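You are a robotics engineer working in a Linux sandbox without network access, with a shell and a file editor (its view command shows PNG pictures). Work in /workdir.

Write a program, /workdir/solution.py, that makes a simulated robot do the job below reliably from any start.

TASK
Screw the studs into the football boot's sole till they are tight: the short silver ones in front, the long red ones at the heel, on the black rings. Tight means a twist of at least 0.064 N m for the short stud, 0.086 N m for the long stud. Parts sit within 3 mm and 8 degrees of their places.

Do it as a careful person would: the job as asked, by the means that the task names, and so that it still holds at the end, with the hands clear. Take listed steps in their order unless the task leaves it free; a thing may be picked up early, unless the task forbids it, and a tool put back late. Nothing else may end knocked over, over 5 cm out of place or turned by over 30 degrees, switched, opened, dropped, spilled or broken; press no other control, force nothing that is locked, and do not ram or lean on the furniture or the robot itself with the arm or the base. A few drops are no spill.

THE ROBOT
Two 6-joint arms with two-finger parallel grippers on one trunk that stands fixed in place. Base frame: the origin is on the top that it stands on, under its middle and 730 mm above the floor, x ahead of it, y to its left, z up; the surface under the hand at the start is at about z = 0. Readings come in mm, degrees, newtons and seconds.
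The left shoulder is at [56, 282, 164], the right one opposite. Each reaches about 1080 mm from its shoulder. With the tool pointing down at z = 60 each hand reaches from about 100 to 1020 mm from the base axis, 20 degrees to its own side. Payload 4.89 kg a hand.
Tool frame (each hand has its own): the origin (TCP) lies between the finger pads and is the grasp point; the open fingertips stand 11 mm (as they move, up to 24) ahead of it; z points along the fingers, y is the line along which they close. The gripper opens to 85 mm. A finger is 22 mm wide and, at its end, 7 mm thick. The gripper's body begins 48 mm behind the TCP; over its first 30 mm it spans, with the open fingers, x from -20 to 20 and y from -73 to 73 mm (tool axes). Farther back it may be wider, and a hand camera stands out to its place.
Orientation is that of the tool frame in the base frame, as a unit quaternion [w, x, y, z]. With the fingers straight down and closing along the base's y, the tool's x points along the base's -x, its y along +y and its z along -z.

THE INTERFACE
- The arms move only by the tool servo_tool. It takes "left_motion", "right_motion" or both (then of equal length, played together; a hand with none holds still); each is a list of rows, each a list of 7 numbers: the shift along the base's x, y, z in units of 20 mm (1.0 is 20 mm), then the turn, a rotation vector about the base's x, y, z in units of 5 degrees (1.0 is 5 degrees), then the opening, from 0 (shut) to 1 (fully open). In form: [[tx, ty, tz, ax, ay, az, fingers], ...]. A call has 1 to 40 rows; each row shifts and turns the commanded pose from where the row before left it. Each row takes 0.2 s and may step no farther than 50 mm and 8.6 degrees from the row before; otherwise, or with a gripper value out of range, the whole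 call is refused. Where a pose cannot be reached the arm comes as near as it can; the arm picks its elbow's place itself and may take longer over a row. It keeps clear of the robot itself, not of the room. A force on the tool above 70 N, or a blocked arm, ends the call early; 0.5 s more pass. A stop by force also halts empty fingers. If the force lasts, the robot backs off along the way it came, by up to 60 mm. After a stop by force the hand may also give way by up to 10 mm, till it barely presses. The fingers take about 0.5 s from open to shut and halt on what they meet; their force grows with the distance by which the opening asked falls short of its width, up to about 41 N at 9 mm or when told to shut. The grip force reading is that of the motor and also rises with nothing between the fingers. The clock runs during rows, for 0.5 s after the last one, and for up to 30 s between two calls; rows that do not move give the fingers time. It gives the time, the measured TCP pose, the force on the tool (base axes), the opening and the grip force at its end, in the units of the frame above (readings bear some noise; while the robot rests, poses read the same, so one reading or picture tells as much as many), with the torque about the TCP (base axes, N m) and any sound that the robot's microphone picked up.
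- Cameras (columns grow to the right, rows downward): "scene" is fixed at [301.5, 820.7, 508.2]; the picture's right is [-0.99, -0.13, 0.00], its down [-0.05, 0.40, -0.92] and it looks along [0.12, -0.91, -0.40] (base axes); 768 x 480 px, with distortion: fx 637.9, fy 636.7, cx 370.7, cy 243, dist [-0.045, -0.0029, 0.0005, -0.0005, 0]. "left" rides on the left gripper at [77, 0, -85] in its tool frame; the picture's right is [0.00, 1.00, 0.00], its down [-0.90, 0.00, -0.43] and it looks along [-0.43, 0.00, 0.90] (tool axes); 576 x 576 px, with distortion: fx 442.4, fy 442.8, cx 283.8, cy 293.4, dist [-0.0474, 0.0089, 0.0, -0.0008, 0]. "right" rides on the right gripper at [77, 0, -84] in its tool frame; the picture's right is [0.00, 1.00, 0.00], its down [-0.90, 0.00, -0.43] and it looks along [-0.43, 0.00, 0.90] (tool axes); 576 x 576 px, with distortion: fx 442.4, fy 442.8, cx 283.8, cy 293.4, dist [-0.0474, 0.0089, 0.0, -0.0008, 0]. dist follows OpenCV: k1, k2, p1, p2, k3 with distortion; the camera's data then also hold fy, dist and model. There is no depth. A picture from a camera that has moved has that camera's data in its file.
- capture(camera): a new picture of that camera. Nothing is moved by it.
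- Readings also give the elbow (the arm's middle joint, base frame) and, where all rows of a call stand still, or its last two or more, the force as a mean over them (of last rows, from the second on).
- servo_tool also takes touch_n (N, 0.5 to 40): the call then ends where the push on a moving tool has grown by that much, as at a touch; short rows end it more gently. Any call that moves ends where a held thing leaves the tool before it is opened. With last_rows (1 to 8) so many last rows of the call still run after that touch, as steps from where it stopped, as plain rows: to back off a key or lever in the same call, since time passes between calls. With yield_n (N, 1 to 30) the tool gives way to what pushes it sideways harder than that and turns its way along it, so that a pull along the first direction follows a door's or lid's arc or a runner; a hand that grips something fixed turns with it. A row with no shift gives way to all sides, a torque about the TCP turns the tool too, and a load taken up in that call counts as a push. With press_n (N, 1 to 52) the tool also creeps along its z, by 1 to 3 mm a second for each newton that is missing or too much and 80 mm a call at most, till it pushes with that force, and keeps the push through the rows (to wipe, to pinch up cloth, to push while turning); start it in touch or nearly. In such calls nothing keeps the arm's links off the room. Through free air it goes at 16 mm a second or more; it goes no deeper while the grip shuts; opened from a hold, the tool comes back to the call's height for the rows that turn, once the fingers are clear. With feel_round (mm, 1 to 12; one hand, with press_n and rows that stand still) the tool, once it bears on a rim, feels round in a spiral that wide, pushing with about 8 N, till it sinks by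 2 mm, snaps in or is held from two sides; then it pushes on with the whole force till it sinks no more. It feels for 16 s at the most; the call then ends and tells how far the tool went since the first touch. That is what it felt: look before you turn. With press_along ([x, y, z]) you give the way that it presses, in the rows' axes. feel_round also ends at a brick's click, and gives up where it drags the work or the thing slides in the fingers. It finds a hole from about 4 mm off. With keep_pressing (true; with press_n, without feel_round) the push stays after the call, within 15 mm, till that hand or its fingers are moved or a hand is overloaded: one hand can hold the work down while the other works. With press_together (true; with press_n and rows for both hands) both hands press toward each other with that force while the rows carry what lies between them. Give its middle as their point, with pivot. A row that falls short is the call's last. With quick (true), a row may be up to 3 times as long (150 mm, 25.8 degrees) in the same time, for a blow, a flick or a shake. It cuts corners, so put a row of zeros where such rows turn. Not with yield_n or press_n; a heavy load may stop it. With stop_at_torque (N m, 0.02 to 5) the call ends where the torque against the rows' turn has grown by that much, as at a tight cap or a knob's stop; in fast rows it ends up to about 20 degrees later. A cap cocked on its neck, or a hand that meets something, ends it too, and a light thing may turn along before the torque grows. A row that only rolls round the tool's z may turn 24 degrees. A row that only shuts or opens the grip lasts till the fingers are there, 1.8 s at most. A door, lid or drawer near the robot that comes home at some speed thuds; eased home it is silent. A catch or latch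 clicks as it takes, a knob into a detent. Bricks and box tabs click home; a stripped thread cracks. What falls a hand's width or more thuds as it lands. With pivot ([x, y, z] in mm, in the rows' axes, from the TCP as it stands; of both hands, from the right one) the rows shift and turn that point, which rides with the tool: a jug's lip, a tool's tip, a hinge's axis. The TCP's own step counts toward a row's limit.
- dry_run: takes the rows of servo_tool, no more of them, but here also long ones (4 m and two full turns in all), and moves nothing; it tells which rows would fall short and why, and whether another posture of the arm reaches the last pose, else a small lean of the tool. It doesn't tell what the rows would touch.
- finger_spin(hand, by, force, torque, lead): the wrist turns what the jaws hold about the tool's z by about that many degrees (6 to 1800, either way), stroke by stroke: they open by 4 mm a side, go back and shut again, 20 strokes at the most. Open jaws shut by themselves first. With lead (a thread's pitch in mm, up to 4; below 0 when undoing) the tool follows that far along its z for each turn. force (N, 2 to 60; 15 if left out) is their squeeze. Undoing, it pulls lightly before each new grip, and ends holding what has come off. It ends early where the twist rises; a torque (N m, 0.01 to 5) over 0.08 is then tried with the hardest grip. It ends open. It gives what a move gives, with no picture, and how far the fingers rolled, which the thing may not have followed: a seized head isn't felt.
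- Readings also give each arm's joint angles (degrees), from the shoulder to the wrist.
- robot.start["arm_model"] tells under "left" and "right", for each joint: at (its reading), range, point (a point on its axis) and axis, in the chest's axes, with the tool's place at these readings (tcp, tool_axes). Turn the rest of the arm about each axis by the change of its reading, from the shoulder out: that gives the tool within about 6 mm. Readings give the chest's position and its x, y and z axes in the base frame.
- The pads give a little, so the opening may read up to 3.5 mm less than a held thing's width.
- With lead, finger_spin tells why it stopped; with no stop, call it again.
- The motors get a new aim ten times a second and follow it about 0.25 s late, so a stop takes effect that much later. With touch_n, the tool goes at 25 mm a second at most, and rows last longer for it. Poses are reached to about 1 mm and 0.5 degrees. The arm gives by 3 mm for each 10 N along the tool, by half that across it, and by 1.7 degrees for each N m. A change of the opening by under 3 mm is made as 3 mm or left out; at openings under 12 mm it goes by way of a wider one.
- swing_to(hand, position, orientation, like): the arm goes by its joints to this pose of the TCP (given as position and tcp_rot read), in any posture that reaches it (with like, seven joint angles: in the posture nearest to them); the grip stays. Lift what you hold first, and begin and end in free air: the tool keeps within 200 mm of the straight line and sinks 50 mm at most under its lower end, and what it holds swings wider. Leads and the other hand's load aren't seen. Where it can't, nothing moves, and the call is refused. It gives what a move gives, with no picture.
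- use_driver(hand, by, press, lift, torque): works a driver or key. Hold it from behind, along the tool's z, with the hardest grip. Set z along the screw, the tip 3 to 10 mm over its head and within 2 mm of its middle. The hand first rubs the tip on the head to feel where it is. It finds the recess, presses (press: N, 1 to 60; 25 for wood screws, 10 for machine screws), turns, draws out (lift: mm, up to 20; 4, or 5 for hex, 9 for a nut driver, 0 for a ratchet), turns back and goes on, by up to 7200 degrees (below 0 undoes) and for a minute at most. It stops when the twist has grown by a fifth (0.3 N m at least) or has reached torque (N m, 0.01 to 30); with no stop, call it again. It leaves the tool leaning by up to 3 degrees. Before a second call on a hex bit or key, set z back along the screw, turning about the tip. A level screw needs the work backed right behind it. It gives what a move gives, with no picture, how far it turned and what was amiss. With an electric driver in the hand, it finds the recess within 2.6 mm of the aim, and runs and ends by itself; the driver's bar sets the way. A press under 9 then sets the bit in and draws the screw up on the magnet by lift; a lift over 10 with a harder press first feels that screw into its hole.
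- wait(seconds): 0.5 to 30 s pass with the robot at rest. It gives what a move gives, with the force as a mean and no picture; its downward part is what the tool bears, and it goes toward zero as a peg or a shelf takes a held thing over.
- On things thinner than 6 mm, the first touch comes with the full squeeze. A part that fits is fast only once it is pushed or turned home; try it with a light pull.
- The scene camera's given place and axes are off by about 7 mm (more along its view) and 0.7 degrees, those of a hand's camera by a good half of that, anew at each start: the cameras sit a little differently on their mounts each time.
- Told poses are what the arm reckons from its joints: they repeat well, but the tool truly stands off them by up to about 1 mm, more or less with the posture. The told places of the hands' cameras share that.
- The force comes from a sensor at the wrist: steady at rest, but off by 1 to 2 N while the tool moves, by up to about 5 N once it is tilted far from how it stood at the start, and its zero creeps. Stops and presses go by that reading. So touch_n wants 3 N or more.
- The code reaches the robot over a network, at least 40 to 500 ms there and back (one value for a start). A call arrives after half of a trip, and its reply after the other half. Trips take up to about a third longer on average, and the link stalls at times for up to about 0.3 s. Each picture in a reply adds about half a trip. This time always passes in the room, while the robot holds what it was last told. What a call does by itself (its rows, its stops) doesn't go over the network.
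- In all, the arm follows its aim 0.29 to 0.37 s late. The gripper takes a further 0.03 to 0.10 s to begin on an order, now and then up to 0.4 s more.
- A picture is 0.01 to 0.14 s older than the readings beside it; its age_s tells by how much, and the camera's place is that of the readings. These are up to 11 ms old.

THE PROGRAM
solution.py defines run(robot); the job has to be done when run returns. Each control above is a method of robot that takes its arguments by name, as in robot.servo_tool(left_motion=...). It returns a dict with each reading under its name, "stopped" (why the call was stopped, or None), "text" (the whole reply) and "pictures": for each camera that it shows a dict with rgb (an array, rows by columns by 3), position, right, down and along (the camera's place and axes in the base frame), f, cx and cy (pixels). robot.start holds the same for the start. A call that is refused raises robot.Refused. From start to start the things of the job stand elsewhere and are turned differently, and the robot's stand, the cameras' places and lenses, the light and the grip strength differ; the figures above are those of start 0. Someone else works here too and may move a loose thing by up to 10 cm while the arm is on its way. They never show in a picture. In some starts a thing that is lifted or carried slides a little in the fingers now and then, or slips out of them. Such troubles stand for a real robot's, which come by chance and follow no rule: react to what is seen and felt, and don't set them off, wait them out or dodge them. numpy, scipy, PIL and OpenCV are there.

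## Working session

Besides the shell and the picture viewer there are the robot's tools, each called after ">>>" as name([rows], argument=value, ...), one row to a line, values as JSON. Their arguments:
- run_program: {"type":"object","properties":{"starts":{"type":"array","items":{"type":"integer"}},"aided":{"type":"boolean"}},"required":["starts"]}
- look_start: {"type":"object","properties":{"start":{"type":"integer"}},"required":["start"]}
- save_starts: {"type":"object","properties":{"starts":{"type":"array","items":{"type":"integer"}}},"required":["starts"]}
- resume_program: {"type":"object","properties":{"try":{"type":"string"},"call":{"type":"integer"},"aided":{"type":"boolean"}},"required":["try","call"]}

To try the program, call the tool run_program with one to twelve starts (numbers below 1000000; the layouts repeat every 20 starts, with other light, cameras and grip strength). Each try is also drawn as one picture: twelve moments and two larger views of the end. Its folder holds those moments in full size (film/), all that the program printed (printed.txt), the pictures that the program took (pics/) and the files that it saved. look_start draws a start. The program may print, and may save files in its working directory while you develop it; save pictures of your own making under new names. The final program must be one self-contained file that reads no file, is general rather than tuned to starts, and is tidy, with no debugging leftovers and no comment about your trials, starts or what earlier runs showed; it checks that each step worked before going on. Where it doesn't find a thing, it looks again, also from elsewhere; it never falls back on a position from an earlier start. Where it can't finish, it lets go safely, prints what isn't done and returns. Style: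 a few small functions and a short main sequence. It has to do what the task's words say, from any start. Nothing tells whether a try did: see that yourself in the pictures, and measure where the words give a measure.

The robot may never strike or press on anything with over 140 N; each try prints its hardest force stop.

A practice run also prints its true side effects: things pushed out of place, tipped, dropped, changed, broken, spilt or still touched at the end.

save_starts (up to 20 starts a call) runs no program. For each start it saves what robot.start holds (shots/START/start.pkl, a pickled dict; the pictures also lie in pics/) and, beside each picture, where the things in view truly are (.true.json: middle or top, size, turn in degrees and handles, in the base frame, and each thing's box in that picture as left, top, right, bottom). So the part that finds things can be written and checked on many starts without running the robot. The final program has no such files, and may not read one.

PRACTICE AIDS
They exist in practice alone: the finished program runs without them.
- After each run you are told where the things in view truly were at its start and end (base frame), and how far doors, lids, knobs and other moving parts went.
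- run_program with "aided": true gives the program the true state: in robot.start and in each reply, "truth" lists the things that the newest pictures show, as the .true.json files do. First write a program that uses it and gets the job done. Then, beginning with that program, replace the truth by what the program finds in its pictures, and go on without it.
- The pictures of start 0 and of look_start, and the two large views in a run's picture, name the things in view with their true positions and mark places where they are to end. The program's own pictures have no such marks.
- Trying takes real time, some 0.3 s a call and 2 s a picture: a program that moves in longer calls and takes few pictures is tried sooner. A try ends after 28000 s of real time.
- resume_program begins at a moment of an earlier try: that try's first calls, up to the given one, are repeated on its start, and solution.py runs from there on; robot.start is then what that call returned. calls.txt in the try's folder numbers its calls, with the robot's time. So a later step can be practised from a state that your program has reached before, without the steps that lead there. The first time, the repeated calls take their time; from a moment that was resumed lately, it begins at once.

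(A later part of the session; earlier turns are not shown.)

```bash
cd /workdir; cat tmp/mont.py; cat tmp/base.py; ls runs/011_start0 runs/011_start0/film | head -50; sed -n 1,140p tmp/p.txt | cut -c1-260
```

```text
import sys
from PIL import Image
out=sys.argv[1]; cols=int(sys.argv[2]); fs=sys.argv[3:]
ims=[Image.open(f).convert('RGB') for f in fs]
w=max(i.width for i in ims); h=max(i.height for i in ims)
W=Image.new('RGB',(w*cols,h*((len(ims)+cols-1)//cols)))
for k,i in enumerate(ims): W.paste(i,((k%cols)*w,(k//cols)*h))
W.save(out)
import numpy as np, pickle
from scipy.spatial.transform import Rotation as Rot
np.set_printoptions(precision=2,suppress=True,linewidth=200)
DOWN=Rot.from_quat([0,1,0,0])
def rot(q): return Rot.from_quat([q[1],q[2],q[3],q[0]])
def RZ(a): return Rot.from_euler('z',a,degrees=True)
def RY(a): return Rot.from_euler('y',a,degrees=True)
def RX(a): return Rot.from_euler('x',a,degrees=True)
class Arm:
    def __init__(s,robot,side,g=None):
        s.r=robot; s.side=side; s.last=robot.start if 'time' in robot.start else robot.wait(seconds=0.5)
        s.g=min(1,s.last[side+'_opening']/85) if g is None else g
    @property
    def p(s): return np.array(s.last[s.side+'_position'])
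    @property
    def R(s): return rot(s.last[s.side+'_tcp_rot'])
    def show(s,tag=''):
        l=s.last; k=s.side
        e=(s.R*DOWN.inv()).as_euler('ZYX',degrees=True)
        print(tag,k[0],'t',l['time'],l[k+'_position'],np.round(e,1),'F',l[k+'_wrist_force'],'T',l[k+'_torque'],'op',l[k+'_opening'],l[k+'_finger_force'],'j6',l[k+'_joint angles'][-1])
        extra=[x for x in l['text'].split('\n') if not x.startswith(('left_','right_','chest','time','right joints','left joints'))]
        if extra: print('    ',extra)
    def rows(s,rows,tag='',**kw):
        s.last=s.r.servo_tool(**{s.side+'_motion':[[float(x) for x in r] for r in rows]},**kw); s.show(tag); return s.last
    def move(s,p=None,R=None,g=None,step=40,turn=8,hold=0,tag='',**kw):
        s.g=s.g if g is None else g
        d=np.zeros(3) if p is None else np.array(p)-s.p; w=np.zeros(3) if R is None else (R*s.R.inv()).as_rotvec(degrees=True)
        n=int(max(1,np.ceil(np.linalg.norm(d)/step),np.ceil(np.linalg.norm(w)/turn)))
        return s.rows([[*(d/n/20),*(w/n/5),s.g]]*n+[[0]*6+[s.g]]*hold,tag,**kw)
    def by(s,d,**kw): return s.move(s.p+d,**kw)
    def call(s,name,**kw):
        s.last=getattr(s.r,name)(**kw); s.show(name); return s.last
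    def look(s,target,dist,yaw,pitch):
        R=RZ(yaw)*RY(-pitch)*DOWN
        along=R.apply([-0.4327,0,0.9015]); cam=np.array(target)-dist*along
        s.move(cam-R.apply([77,0,-85]),R)
        return s.r.capture(camera=s.side)
    def cap(s): return s.r.capture(camera=s.side)['pictures'][s.side]
def park(L,j1=55,r=200,z=620):
    B=np.array([60,420,0.])
    j0=L.last['left_joint angles'][0]; q=RZ(j0).apply(L.p-B)
    way=[(j0,np.array([q[0],q[1],q[2]])+(np.array([r,q[1],z])-q)*t) for t in np.linspace(0,1,13)]
    way+=[(j,np.array([r,q[1],z])) for j in np.linspace(j0,j1,11)[1:]]
    P=np.array([B+RZ(-j).apply(p) for j,p in way]); J=np.array([j for j,p in way])
    L.rows([[*(d/20),0,0,-dj/5,L.g] for d,dj in zip(np.diff(P,axis=0),np.diff(J))],'park')
    print(L.last['left_joint angles'])
runs/011_start0:
calls.txt
film
film.png
log.pkl
pics
printed.txt
solution.py

runs/011_start0/film:
00_0s.png
01_38s.png
02_74s.png
03_113s.png
04_192s.png
05_279s.png
06_353s.png
07_498s.png
08_690s.png
09_857s.png
10_1010s.png
11_1132s.png
     t 5.5 [64.6, 179.7, 619.8] [-0.1  0.   0. ] F [0.9, -0.2, 0.9] Tz 0.0 op 85.3 0.1 j6 55.0 
     t 7.0 [572.7, -197.6, 350.1] [0. 0. 0.] F [-0.3, -0.1, -0.2] Tz 0.0 op 85.3 0.1 j6 9.6 
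     t 9.3 [329.9, -100.9, 329.7] [ 0.  -0.1  0. ] F [0.0, -0.2, 0.2] Tz 0.0 op 85.3 0.0 j6 31.1 
     t 11.8 [298.2, 190.8, 299.9] [0. 0. 0.] F [-0.3, -0.6, 0.0] Tz -0.01 op 85.3 0.1 j6 56.9 
   sole [270.14 146.76 112.  ] [379.01 230.46 112.  ] 13765.5 6140.25 137.32081267487345
     t 14.3 [317.1, 198.5, 300.1] [-52.6  -0.1  -0.1] F [-0.6, -0.7, 0.4] Tz 0.0 op 85.3 0.2 j6 108.4 
   sole [269.97 147.14 112.  ] [377.63 230.02 112.  ] 13529.25 6185.25 135.86999638571783
     t 17.0 [269.8, 148.2, 230.1] [-99.8   0.    0.2] F [-0.1, -0.5, 0.2] Tz 0.0 op 85.3 0.0 j6 156.8 
  cal 4 rms 0.04949510385774377 [ 77.6   -0.1  -84.55  -0.35  -0.35   1.54] [ 309.64  176.61 -141.78]
     t 21.1 [269.7, 148.1, 259.9] [-0.1  0.1 -0. ] F [-0.2, -0.5, 0.1] Tz -0.02 op 85.3 0.1 j6 57.0 
  cal 8 rms 0.06899054172965464 [ 77.94  -0.34 -84.7   -0.35  -0.35   1.54] [ 309.78  177.17 -141.78]
     t 25.5 [269.2, 147.8, 229.0] [110.2   0.2   0.1] F [-0.5, -0.4, 0.1] Tz 0.01 op 85.3 0.1 j6 -53.1 
  cal 12 rms 0.09625286071258589 [ 76.98  -0.36 -85.19  -0.35  -0.34   1.54] [ 309.68  177.12 -141.72]
     t 27.2 [269.4, 148.1, 175.1] [119.9  -0.   -0.3] F [-0.1, 0.1, 0.2] Tz 0.01 op 85.3 0.1 j6 -62.9 
  cal 16 rms 0.10133292844862703 [ 77.14  -0.78 -85.18  -0.35  -0.34   1.54] [ 309.67  177.15 -141.71]
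     t 31.5 [269.8, 148.1, 174.8] [ 9.9 -0.2  0.1] F [-0.2, -0.1, -0.1] Tz 0.0 op 85.3 0.1 j6 47.1 
  cal 20 rms 0.10116125021507459 [ 77.03  -0.75 -85.21  -0.35  -0.34   1.54] [ 309.64  177.16 -141.69]
     t 35.9 [269.9, 148.1, 175.1] [-99.8   0.2  -0. ] F [-0.5, -0.2, -0.3] Tz 0.0 op 85.3 0.1 j6 156.8 
  cal 24 rms 0.11879651508320509 [ 77.03  -0.69 -85.22  -0.35  -0.34   1.54] [ 309.58  177.22 -141.62]
===== ring 0
     t 37.8 [269.8, 148.2, 200.0] [-99.8   0.2  -0. ] F [-0.3, 0.1, -0.4] Tz -0.01 op 36.0 0.0 j6 156.8 
     t 41.6 [327.3, -124.0, 250.3] [ 0.  -0.2 -0.2] F [-0.5, 0.1, 0.2] Tz 0.0 op 36.0 0.1 j6 28.4 
  part ring [ 321.36 -166.75   25.  ] 26.462839689894086 455.2099999999999
  part ring [ 369.61 -166.52   25.  ] 16.99480057139157 434.13999999999993
  part long stud [ 368.26 -124.23   25.  ] 4.539120224204424 328.29999999999995
  part long stud [ 320.43 -124.43   25.  ] 2.652008475956626 310.16999999999996
  part short stud [368.22 -36.59  25.  ] 0.9837538864287407 280.77
  part short stud [320.37 -36.67  25.  ] -0.11578664633458709 269.49999999999994
  part short stud [320.37 -80.85  25.  ] 0.7974328580239994 256.27
  part short stud [368.3 -80.5  25. ] 3.114230410159328 265.09
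     t 43.3 [397.8, -166.8, 190.4] [-0.  -0.2  0.3] F [-1.0, -0.2, -0.1] Tz 0.0 op 36.0 0.0 j6 18.2 
     t 45.0 [398.8, -165.6, 85.2] [-0.   0.2 -0.3] F [-0.2, -0.3, 0.3] Tz 0.01 op 36.0 0.1 j6 18.6 
  pick ring [ 321.05 -166.6    25.  ] 12.57886397191731 437.6875
     t 46.8 [321.0, -166.8, 65.9] [-0.1 -0.2  0.3] F [-0.2, -0.3, 0.3] Tz -0.01 op 36.0 0.1 j6 22.4 
    {'touch_n': 4} t 48.6 [321.1, -166.4, 47.9] [-0.1  0.2 -0.3] F [-1.1, -0.6, 0.4] Tz 0.0 op 36.0 0.2 j6 22.8 
     t 50.2 [321.1, -166.4, 48.0] [-0.1  0.2 -0.3] F [-1.1, -0.4, 0.6] Tz 0.0 op 22.1 40.9 j6 22.8 
  offset [-0.04 -0.    0.  ] width 22.1
   TRUTH held0 spacer ring in tool [ 0.01  0.53 22.  ] [321.0, -166.0, 26.0] tilt 0
     t 51.6 [321.7, -166.2, 62.6] [-0.1 -0.2  0.3] F [-0.8, -0.3, -0.6] Tz -0.01 op 22.1 40.4 j6 22.5 
     t 53.4 [319.9, -166.7, 190.4] [-0.1  0.3 -0.3] F [-0.8, -0.5, -0.3] Tz -0.01 op 22.1 41.0 j6 22.8 
   TRUTH held1 spacer ring in tool [-0.23 -0.17 22.4 ] [320.0, -167.0, 168.0] tilt 0
     t 56.5 [397.4, 218.1, 190.2] [-0.1 -0.1  0.3] F [-0.4, -0.4, -0.6] Tz 0.0 op 22.1 40.9 j6 51.5 
     t 57.8 [397.5, 218.2, 165.2] [ 0.3 -0.1 -0.2] F [-0.9, -0.3, 0.3] Tz 0.01 op 22.1 40.7 j6 51.2 
   TRUTH socket spacer ring in tool [-0.45 -0.11 22.2 ] [398.0, 218.0, 143.0] tilt 0
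  socket [397.23 217.95 114.6 ] [397.41 217.39 114.6 ]
     t 59.5 [396.7, 217.5, 144.0] [-0.2  0.   0.3] F [-0.8, -0.1, 0.2] Tz 0.01 op 22.1 40.4 j6 51.6 
     t 60.6 [397.6, 217.6, 143.9] [-0.2 -0.1 -0.2] F [-0.6, -0.2, 0.4] Tz 0.01 op 22.1 41.3 j6 51.6 
  aim error [ 0.23  0.22 -0.1 ]
    {'press_n': 5} t 62.5 [397.7, 217.2, 136.3] [-0.2 -0.  -0.1] F [-1.3, 1.1, 1.0] Tz 0.0 op 22.1 40.6 j6 51.6 
    {'press_n': 3} t 63.5 [397.5, 216.9, 136.4] [-0.2 -0.  -0.2] F [-0.5, 1.3, 0.1] Tz 0.01 op 22.1 41.0 j6 51.6 ['stopped in row 3: the force on the tool passed its limit at 70 N (the readings are from after the stop)']
   TRUTH held2 spacer ring in tool [-0.5   0.19 21.4 ] [398.0, 217.0, 115.0] tilt 0
     t 64.8 [397.6, 217.0, 137.2] [-0.2 -0.1 -0.2] F [-0.8, -0.2, -0.4] Tz -0.01 op 22.1 40.9 j6 51.6 []
     t 66.3 [397.6, 216.9, 137.2] [-0.2  0.   0.2] F [-0.4, -0.4, -0.5] Tz -0.01 op 34.3 0.1 j6 51.5 []
     t 68.1 [397.3, 217.2, 167.7] [-0.2 -0.1 -0.2] F [-0.5, -0.4, -0.3] Tz -0.02 op 34.3 0.0 j6 51.6 []
===== ring 1
     t 69.4 [397.5, 216.8, 199.8] [-0.2  0.   0.3] F [-0.5, -0.4, -0.4] Tz -0.01 op 37.1 0.0 j6 51.5 []
     t 72.1 [327.2, -123.7, 249.9] [-0.2 -0.  -0.2] F [-0.8, 0.2, -0.6] Tz -0.01 op 37.1 0.0 j6 28.7 []
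  part ring [ 369.8  -166.33   25.  ] 27.49649802556608 437.0799999999999
  part long stud [ 368.6 -124.3   25. ] 4.001522189394414 322.90999999999997
  part long stud [ 320.75 -124.35   25.  ] 2.006508763992833 303.30999999999995
  part short stud [368.42 -36.43  25.  ] 2.538352153041655 281.74999999999994
  part short stud [320.55 -36.57  25.  ] -0.5004615464596395 261.16999999999996
  part short stud [320.58 -80.6   25.  ] 0.30250693214000307 255.28999999999996
  part short stud [368.68 -80.63  25.  ] 0.733976253760567 255.28999999999996
     t 74.2 [447.2, -165.9, 190.2] [ 0.5  0.  -0.3] F [-1.5, -0.3, -0.1] Tz -0.01 op 37.1 0.0 j6 16.2 []
     t 75.9 [446.0, -165.5, 85.1] [-0.1  0.2  0.2] F [-0.3, -0.4, 0.1] Tz 0.01 op 37.1 0.0 j6 16.5 []
  pick ring [ 369.05 -166.38   25.  ] 18.751029964537842 435.1875
     t 77.5 [369.7, -166.1, 65.9] [-0.2 -0.3  0.2] F [0.2, -0.1, 0.0] Tz 0.01 op 37.1 0.1 j6 19.9 []
    {'touch_n': 4} t 79.3 [368.7, -166.5, 48.1] [ 0.3  0.2 -0.3] F [-0.7, -0.5, 0.4] Tz 0.01 op 37.1 0.0 j6 19.6 []
     t 80.8 [368.6, -166.5, 48.2] [ 0.3  0.2 -0.3] F [-0.7, -0.5, 0.4] Tz 0.02 op 22.1 41.0 j6 19.6 []
  offset [-0.55  0.    0.  ] width 22.1
   TRUTH held0 spacer ring in tool [-0.49 -0.37 22.2 ] [369.0, -167.0, 26.0] tilt 0
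     t 82.3 [369.6, -166.3, 63.1] [0.5 0.2 0.3] F [-0.8, -0.1, -0.1] Tz -0.01 op 22.1 40.9 j6 19.2 []
     t 84.0 [368.0, -166.6, 189.9] [ 0.5 -0.3 -0.2] F [-0.4, -0.4, -0.2] Tz -0.02 op 22.1 40.8 j6 19.6 []
   TRUTH held1 spacer ring in tool [-0.87 -0.32 21.91] [369.0, -167.0, 168.0] tilt 1
     t 87.3 [369.2, 253.3, 189.5] [-0.1  0.3  0.3] F [-0.5, -0.5, 0.0] Tz 0.0 op 22.1 41.1 j6 54.9 []
     t 88.6 [370.0, 253.3, 165.1] [-0.2 -0.3 -0.1] F [0.1, 0.0, 0.5] Tz 0.0 op 22.1 40.8 j6 55.1 []
   TRUTH socket spacer ring in tool [-0.87 -0.25 22.11] [371.0, 253.0, 143.0] tilt 0
  socket [369.29 253.22 114.6 ] [369.71 252.73 114.6 ]
     t 90.3 [368.9, 253.1, 144.1] [ 0.3  0.1 -0.2] F [-0.6, -0.2, 0.4] Tz 0.02 op 22.1 41.0 j6 54.6 []
     t 91.5 [368.9, 253.1, 144.1] [-0.1  0.1 -0.2] F [-0.8, -0.1, 0.6] Tz 0.01 op 22.1 40.9 j6 55.1 []
  aim error [-0.26  0.36  0.1 ]
    {'press_n': 5} t 93.4 [369.5, 252.4, 136.5] [-0.1  0.1 -0.1] F [-1.2, -0.3, 4.7] Tz 0.01 op 22.1 40.4 j6 55.0 []
    {'press_n': 3} t 94.9 [369.5, 252.4, 136.5] [-0.1  0.1 -0.1] F [-1.2, -0.2, 3.2] Tz 0.0 op 22.1 40.6 j6 55.0 []
   TRUTH held2 spacer ring in tool [-0.55 -0.35 22.5 ] [370.0, 252.0, 114.0] tilt 0
     t 96.2 [369.5, 252.4, 136.6] [-0.1 -0.2  0.3] F [-0.6, 0.1, 0.6] Tz 0.0 op 22.1 40.8 j6 55.0 []
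     t 97.7 [369.5, 252.4, 136.6] [-0.1 -0.2  0.3] F [-0.4, -0.2, 0.5] Tz 0.0 op 34.3 0.1 j6 55.0 []
     t 99.5 [369.4, 252.5, 166.8] [-0.1  0.2 -0.2] F [-0.5, 0.2, -0.5] Tz -0.02 op 34.3 0.1 j6 55.0 []
===== long stud 0
     t 100.7 [369.3, 252.2, 200.1] [-0.1 -0.2  0.3] F [-0.1, -0.3, -0.1] Tz -0.02 op 37.1 0.1 j6 55.0 []
     t 103.7 [327.3, -124.4, 249.8] [-0.2  0.2 -0.1] F [-0.8, 0.1, 0.1] Tz -0.01 op 37.1 0.0 j6 28.4 []
  part long stud [ 368.7  -124.02   25.  ] 1.2641096977807091 324.86999999999995
  part long stud [ 320.73 -124.28   25.  ] -0.5567664676637317 295.46999999999997
  part short stud [368.76 -36.14  25.  ] 2.7257583113122212 282.23999999999995
  part short stud [320.68 -36.39  25.  ] -0.28178223609796055 270.47999999999996
  part short stud [320.71 -80.29  25.  ] -0.5223160739041773 264.59999999999997
  part short stud [368.63 -80.29  25.  ] -1.266301469978998 262.15
     t 105.7 [445.8, -123.1, 189.4] [ 0.3 -0.2 -0.1] F [-1.0, -0.4, 0.3] Tz 0.0 op 30.3 0.0 j6 21.4 []
     t 107.5 [445.5, -123.7, 85.1] [-0.1 -0.1 -0.1] F [-0.5, -0.3, 0.2] Tz 0.0 op 30.3 0.1 j6 21.7 []
  pick long stud [ 369.12 -124.4    25.  ] 0.15011839713096384 256.0
     t 109.0 [368.9, -124.5, 66.5] [-0.1  0.3  0.3] F [-0.5, 0.1, -0.3] Tz -0.01 op 30.3 0.1 j6 25.3 []
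    {'touch_n': 4} t 111.1 [369.1, -124.6, 42.8] [ 0.3 -0.2 -0.2] F [-0.4, -0.5, 0.2] Tz 0.02 op 30.3 0.1 j6 25.2 []
     t 112.6 [369.1, -124.7, 43.0] [ 0.3 -0.2 -0.2] F [-0.6, -0.8, 0.7] Tz 0.01 op 16.0 40.8 j6 25.2 []
  offset [0.05 0.   0.  ] width 16.0
   TRUTH held0 long stud in tool [ 0.19 -0.22 21.  ] [369.0, -125.0, 22.0] tilt 0
     t 114.1 [369.7, -124.6, 57.5] [ 0.3 -0.2 -0.2] F [-0.7, 0.0, -0.4] Tz -0.03 op 16.0 40.5 j6 25.1 []
     t 116.0 [369.2, -124.7, 190.6] [0.5 0.3 0.2] F [-0.5, -0.4, -0.6] Tz -0.02 op 16.0 40.9 j6 24.8 []
   TRUTH held1 long stud in tool [ 0.08 -0.38 20.6 ] [369.0, -125.0, 170.0] tilt 1
     t 120.5 [396.4, 218.9, 189.8] [126.4  -0.2  -0.2] F [-0.2, -0.6, 0.0] Tz 0.0 op 16.0 40.7 j6 -74.9 []
     t 121.8 [397.3, 218.0, 174.4] [126.8   0.2   0.1] F [-0.5, 0.0, 0.3] Tz 0.0 op 16.0 40.4 j6 -75.3 []
   TRUTH socket long stud in tool [-0.24  0.22 21.4 ] [397.0, 218.0, 153.0] tilt 1
  socket [397.23 217.95 114.6 ] [397.63 217.16 114.6 ]
     t 123.5 [397.4, 216.8, 153.1] [126.3   0.2   0.2] F [-0.6, -0.4, 0.4] Tz 0.01 op 16.0 40.6 j6 -74.9 []
     t 124.6 [397.4, 216.7, 153.1] [126.8  -0.3   0. ] F [-0.7, -0.3, 0.0] Tz 0.01 op 16.0 40.4 j6 -75.5 []
  aim error [-0.2 -0.5  0.1]
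    {'press_n': 5} t 126.5 [397.6, 217.4, 148.0] [126.8  -0.2  -0.2] F [-1.5, -1.5, 5.1] Tz 0.0 op 16.0 40.5 j6 -75.5 []
   TRUTH held2 spacer ring in tool [ 0.68  0.01 34.  ] [398.0, 217.0, 114.0] tilt 0
   TRUTH held2 long stud in tool [ 0.04  0.78 21.  ] [397.0, 217.0, 127.0] tilt 0
    ROLL t 135.4 [397.4, 217.5, 147.5] [-113.3   -0.3   -0. ] F [-1.3, -0.6, 3.1] Tz 0.02 op 16.0 40.7 j6 164.7 []
     t 137.0 [397.6, 217.4, 146.0] [-113.3   -0.3   -0. ] F [-0.5, -0.5, 0.6] Tz 0.01 op 25.8 0.1 j6 164.7 []
     t 139.9 [397.5, 217.3, 145.6] [126.5  -0.4   0.1] F [-0.4, -0.2, 0.2] Tz 0.0 op 25.8 0.1 j6 -75.2 []
     t 141.0 [397.4, 217.3, 147.6] [126.4   0.4  -0.1] F [-0.5, 0.1, 0.4] Tz 0.0 op 25.8 0.1 j6 -74.9 []
     t 142.5 [397.5, 217.4, 147.7] [126.4   0.4  -0.1] F [0.3, 0.7, 0.4] Tz -0.01 op 16.0 40.7 j6 -74.9 []
    ROLL t 148.9 [397.5, 217.3, 147.1] [-113.6    0.4   -0.2] F [-0.3, -0.6, 4.0] Tz 0.01 op 16.0 41.0 j6 164.9 []
     t 150.8 [397.5, 217.3, 147.1] [-113.5    0.4   -0.2] F [-0.6, -0.1, -0.3] Tz 0.0 op 25.8 0.0 j6 164.9 []
     t 153.8 [397.8, 217.4, 145.1] [126.8   0.2  -0.1] F [-0.9, -0.7, -0.3] Tz 0.0 op 25.8 0.0 j6 -75.4 []
     t 154.9 [397.6, 217.5, 147.2] [126.8   0.2  -0.2] F [-0.9, -0.6, -0.5] Tz 0.0 op 25.8 0.0 j6 -75.3 []
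     t 156.4 [397.5, 217.4, 147.2] [126.8   0.2  -0.1] F [-1.5, -1.1, -0.5] Tz -0.01 op 16.0 40.5 j6 -75.3 []
    ROLL t 162.3 [397.5, 217.8, 146.7] [-113.4    0.2   -0.1] F [-1.3, -1.9, 3.9] Tz 0.0 op 16.0 40.7 j6 164.7 []
     t 164.3 [397.5, 217.5, 146.6] [-113.4    0.2   -0.1] F [-0.9, -0.5, -0.3] Tz -0.02 op 25.8 0.1 j6 164.7 []
     t 167.2 [397.9, 217.8, 144.2] [126.6   0.1   0.1] F [-0.5, -0.4, 0.3] Tz 0.0 op 25.8 0.1 j6 -75.2 []
     t 168.3 [397.7, 217.7, 147.5] [126.5   0.1   0.1] F [-0.5, -0.6, -0.1] Tz -0.01 op 25.8 0.0 j6 -75.1 []
     t 169.9 [397.5, 217.6, 147.5] [126.5   0.1   0.1] F [-1.3, -1.6, 0.0] Tz -0.01 op 16.0 41.2 j6 -75.1 []
    ROLL t 177.8 [397.8, 217.5, 146.7] [-113.3    0.1   -0.1] F [-1.9, -1.8, 4.3] Tz 0.01 op 16.0 40.9 j6 164.5 []
     t 179.8 [397.8, 217.5, 146.7] [-113.3    0.1   -0.1] F [-0.7, -0.7, -0.3] Tz 0.0 op 25.8 0.2 j6 164.5 []
     t 182.7 [397.7, 217.4, 144.5] [126.7   0.1   0.1] F [-0.6, -0.4, -0.3] Tz 0.0 op 25.8 0.1 j6 -75.3 []
     t 183.8 [397.7, 217.4, 147.3] [126.5   0.1   0.1] F [0.0, -0.7, -0.1] Tz -0.01 op 25.8 0.0 j6 -75.2 []
     t 185.3 [397.6, 217.2, 147.2] [126.5   0.2  -0.4] F [-0.3, -0.9, -0.5] Tz -0.01 op 16.0 40.4 j6 -75.1 []
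    ROLL t 192.5 [397.9, 217.7, 146.6] [-113.3    0.1   -0.2] F [-1.2, -1.9, 4.5] Tz 0.0 op 16.0 40.8 j6 164.6 []
     t 194.4 [397.9, 217.7, 146.6] [-113.3    0.1   -0.2] F [-1.1, -0.6, 0.1] Tz -0.01 op 25.8 0.0 j6 164.6 []
```

View /workdir/start0/pics/000_scene.png

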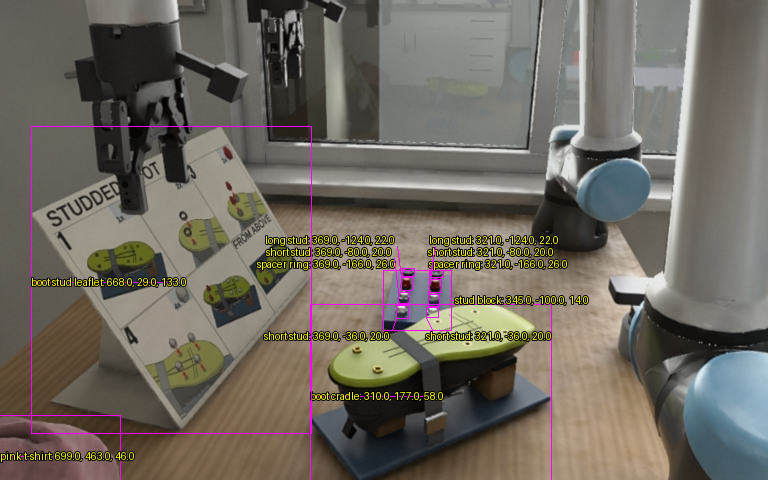

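```bash
cd /workdir; cat > tmp/dump.py <<'E'
import pickle,sys,numpy as np
from PIL import Image, ImageDraw
L=pickle.load(open(sys.argv[1],'rb'))
if len(sys.argv)==2:
    print([(i,l['tag']) for i,l in enumerate(L)]); sys.exit()
idx=[int(x) for x in sys.argv[3:]]
cols=int(sys.argv[2])
ims=[]
for i in idx:
    im=Image.fromarray(np.array(L[i]['pic']['rgb']).astype(np.uint8)); ImageDraw.Draw(im).text((5,5),f"{i} {L[i]['tag']}",fill=(255,255,0)); ims.append(im)
w,h=576,576
W=Image.new('RGB',(w*cols,h*((len(ims)+cols-1)//cols)))
for k,i in enumerate(ims): W.paste(i,((k%cols)*w,(k//cols)*h))
W.save('tmp/a.png')
E
python tmp/dump.py runs/011_start0/log.pkl; python tmp/dump.py runs/011_start0/log.pkl 3 10 11 12 13 14 15 16 17 29; cat shots/0/pics/*scene.true.json 2>/dev/null | head -c 2500; ls shots/0 shots/0/pics
```

```text
[(0, 'overview'), (1, 'first'), (2, 'sole'), (3, 'sole'), (4, 'cal'), (5, 'cal'), (6, 'cal'), (7, 'cal'), (8, 'cal'), (9, 'cal'), (10, 'block'), (11, 'part'), (12, 'hover'), (13, 'held0'), (14, 'held1'), (15, 'socket'), (16, 'held2'), (17, 'done'), (18, 'block'), (19, 'part'), (20, 'hover'), (21, 'held0'), (22, 'held1'), (23, 'socket'), (24, 'held2'), (25, 'done'), (26, 'block'), (27, 'part'), (28, 'hover'), (29, 'held0'), (30, 'held1'), (31, 'socket'), (32, 'held2'), (33, 'done'), (34, 'block'), (35, 'part'), (36, 'hover'), (37, 'held0'), (38, 'held1'), (39, 'socket'), (40, 'held2'), (41, 'done'), (42, 'block'), (43, 'part'), (44, 'hover'), (45, 'held0'), (46, 'held1'), (47, 'socket'), (48, 'held2'), (49, 'done'), (50, 'block'), (51, 'part'), (52, 'hover'), (53, 'held0'), (54, 'held1'), (55, 'socket'), (56, 'held2'), (57, 'done'), (58, 'block'), (59, 'part'), (60, 'hover'), (61, 'held0'), (62, 'held1'), (63, 'socket'), (64, 'held2'), (65, 'done'), (66, 'block'),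 (67, 'part'), (68, 'hover'), (69, 'held0'), (70, 'held1'), (71, 'socket'), (72, 'held2'), (73, 'done'), (74, 'end')]
{"time_s": 0.0, "things": [{"name": "boot cradle", "centre": [310.0, 177.0, 58.0], "size": [280.0, 120.0, 116.0], "yaw": -142.0, "tilt": 0, "foot_top_z": [0.0, 116.0], "box": [310, 304, 551, 484]}, {"name": "spacer ring", "centre": [321.0, -166.0, 26.0], "size": [22.0, 22.0, 4.0], "yaw": -90.0, "tilt": 0, "foot_top_z": [24.0, 28.0], "box": [429, 270, 443, 277]}, {"name": "spacer ring", "centre": [369.0, -166.0, 26.0], "size": [22.0, 22.0, 4.0], "yaw": -90.0, "tilt": 0, "foot_top_z": [24.0, 28.0], "box": [402, 268, 414, 276]}, {"name": "short stud", "centre": [321.0, -36.0, 20.0], "size": [16.0, 18.0, 20.0], "yaw": -90.0, "tilt": 0, "foot_top_z": [10.0, 30.0], "box": [426, 307, 438, 317]}, {"name": "short stud", "centre": [369.0, -36.0, 20.0], "size": [16.0, 18.0, 20.0], "yaw": -90.0, "tilt": 0, "foot_top_z": [10.0, 30.0], "box": [396, 305, 408, 318]}, {"name": "short stud", "centre": [321.0, -80.0, 20.0], "size": [16.0, 18.0, 20.0], "yaw": -90.0, "tilt": 0, "foot_top_z": [10.0, 30.0], "box": [428, 294, 439, 306]}, {"name": "short stud", "centre": [369.0, -80.0, 20.0], "size": [16.0, 18.0, 20.0], "yaw": -90.0, "tilt": 0, "foot_top_z": [10.0, 30.0], "box": [398, 292, 409, 303]}, {"name": "long stud", "centre": [321.0, -124.0, 22.0], "size": [16.0, 18.0, 24.0], "yaw": -90.0, "tilt": 0, "foot_top_z": [10.0, 34.0], "box": [429, 279, 441, 292]}, {"name": "long stud", "centre": [369.0, -124.0, 22.0], "size": [16.0, 18.0, 24.0], "yaw": -90.0, "tilt": 0, "foot_top_z": [10.0, 34.0], "box": [401, 277, 412, 290]}, {"name": "boot stud leaflet", "centre": [668.0, 29.0, 133.0], "size": [420.0, 193.0, 265.0], "yaw": -99.0, "tilt": 0, "foot_top_z": [0.0, 265.0], "box": [31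, 126, 311, 433]}, {"name": "pink t-shirt", "centre": [699.0, 463.0, 46.0], "corners": [[779.0, 558.0, 5.0], [653.0, 581.0, 10.0], [612.0, 377.0, 67.0], [794.0, 362.0, 15.0]], "top_z": 141.0, "own_corners": [[797.0, 421.0, 2.0], [765.0, 439.0, 2.0], [796.0, 503.0, 31.0], [794.0, 489.0, 4.0]], "lies_open": 0.12, "neck": [640.0, 485.0, 79.0], "box": [-33, 415, 120, 497]}, {"name": "stud block", "centre": [345.0, -100.0, 14.0], "size": [170.0, 100.0, 27.0], "yaw": -90.0, "tilt": 0, "foot_top_z": [0.0, 27.0], "box": [383, 270, 451, 330]}]}shots/0:
pics
start.pkl

shots/0/pics:
000_left.json
000_left.png
000_left.true.json
000_right.json
000_right.png
000_right.true.json
000_scene.json
000_scene.png
000_scene.true.json
```

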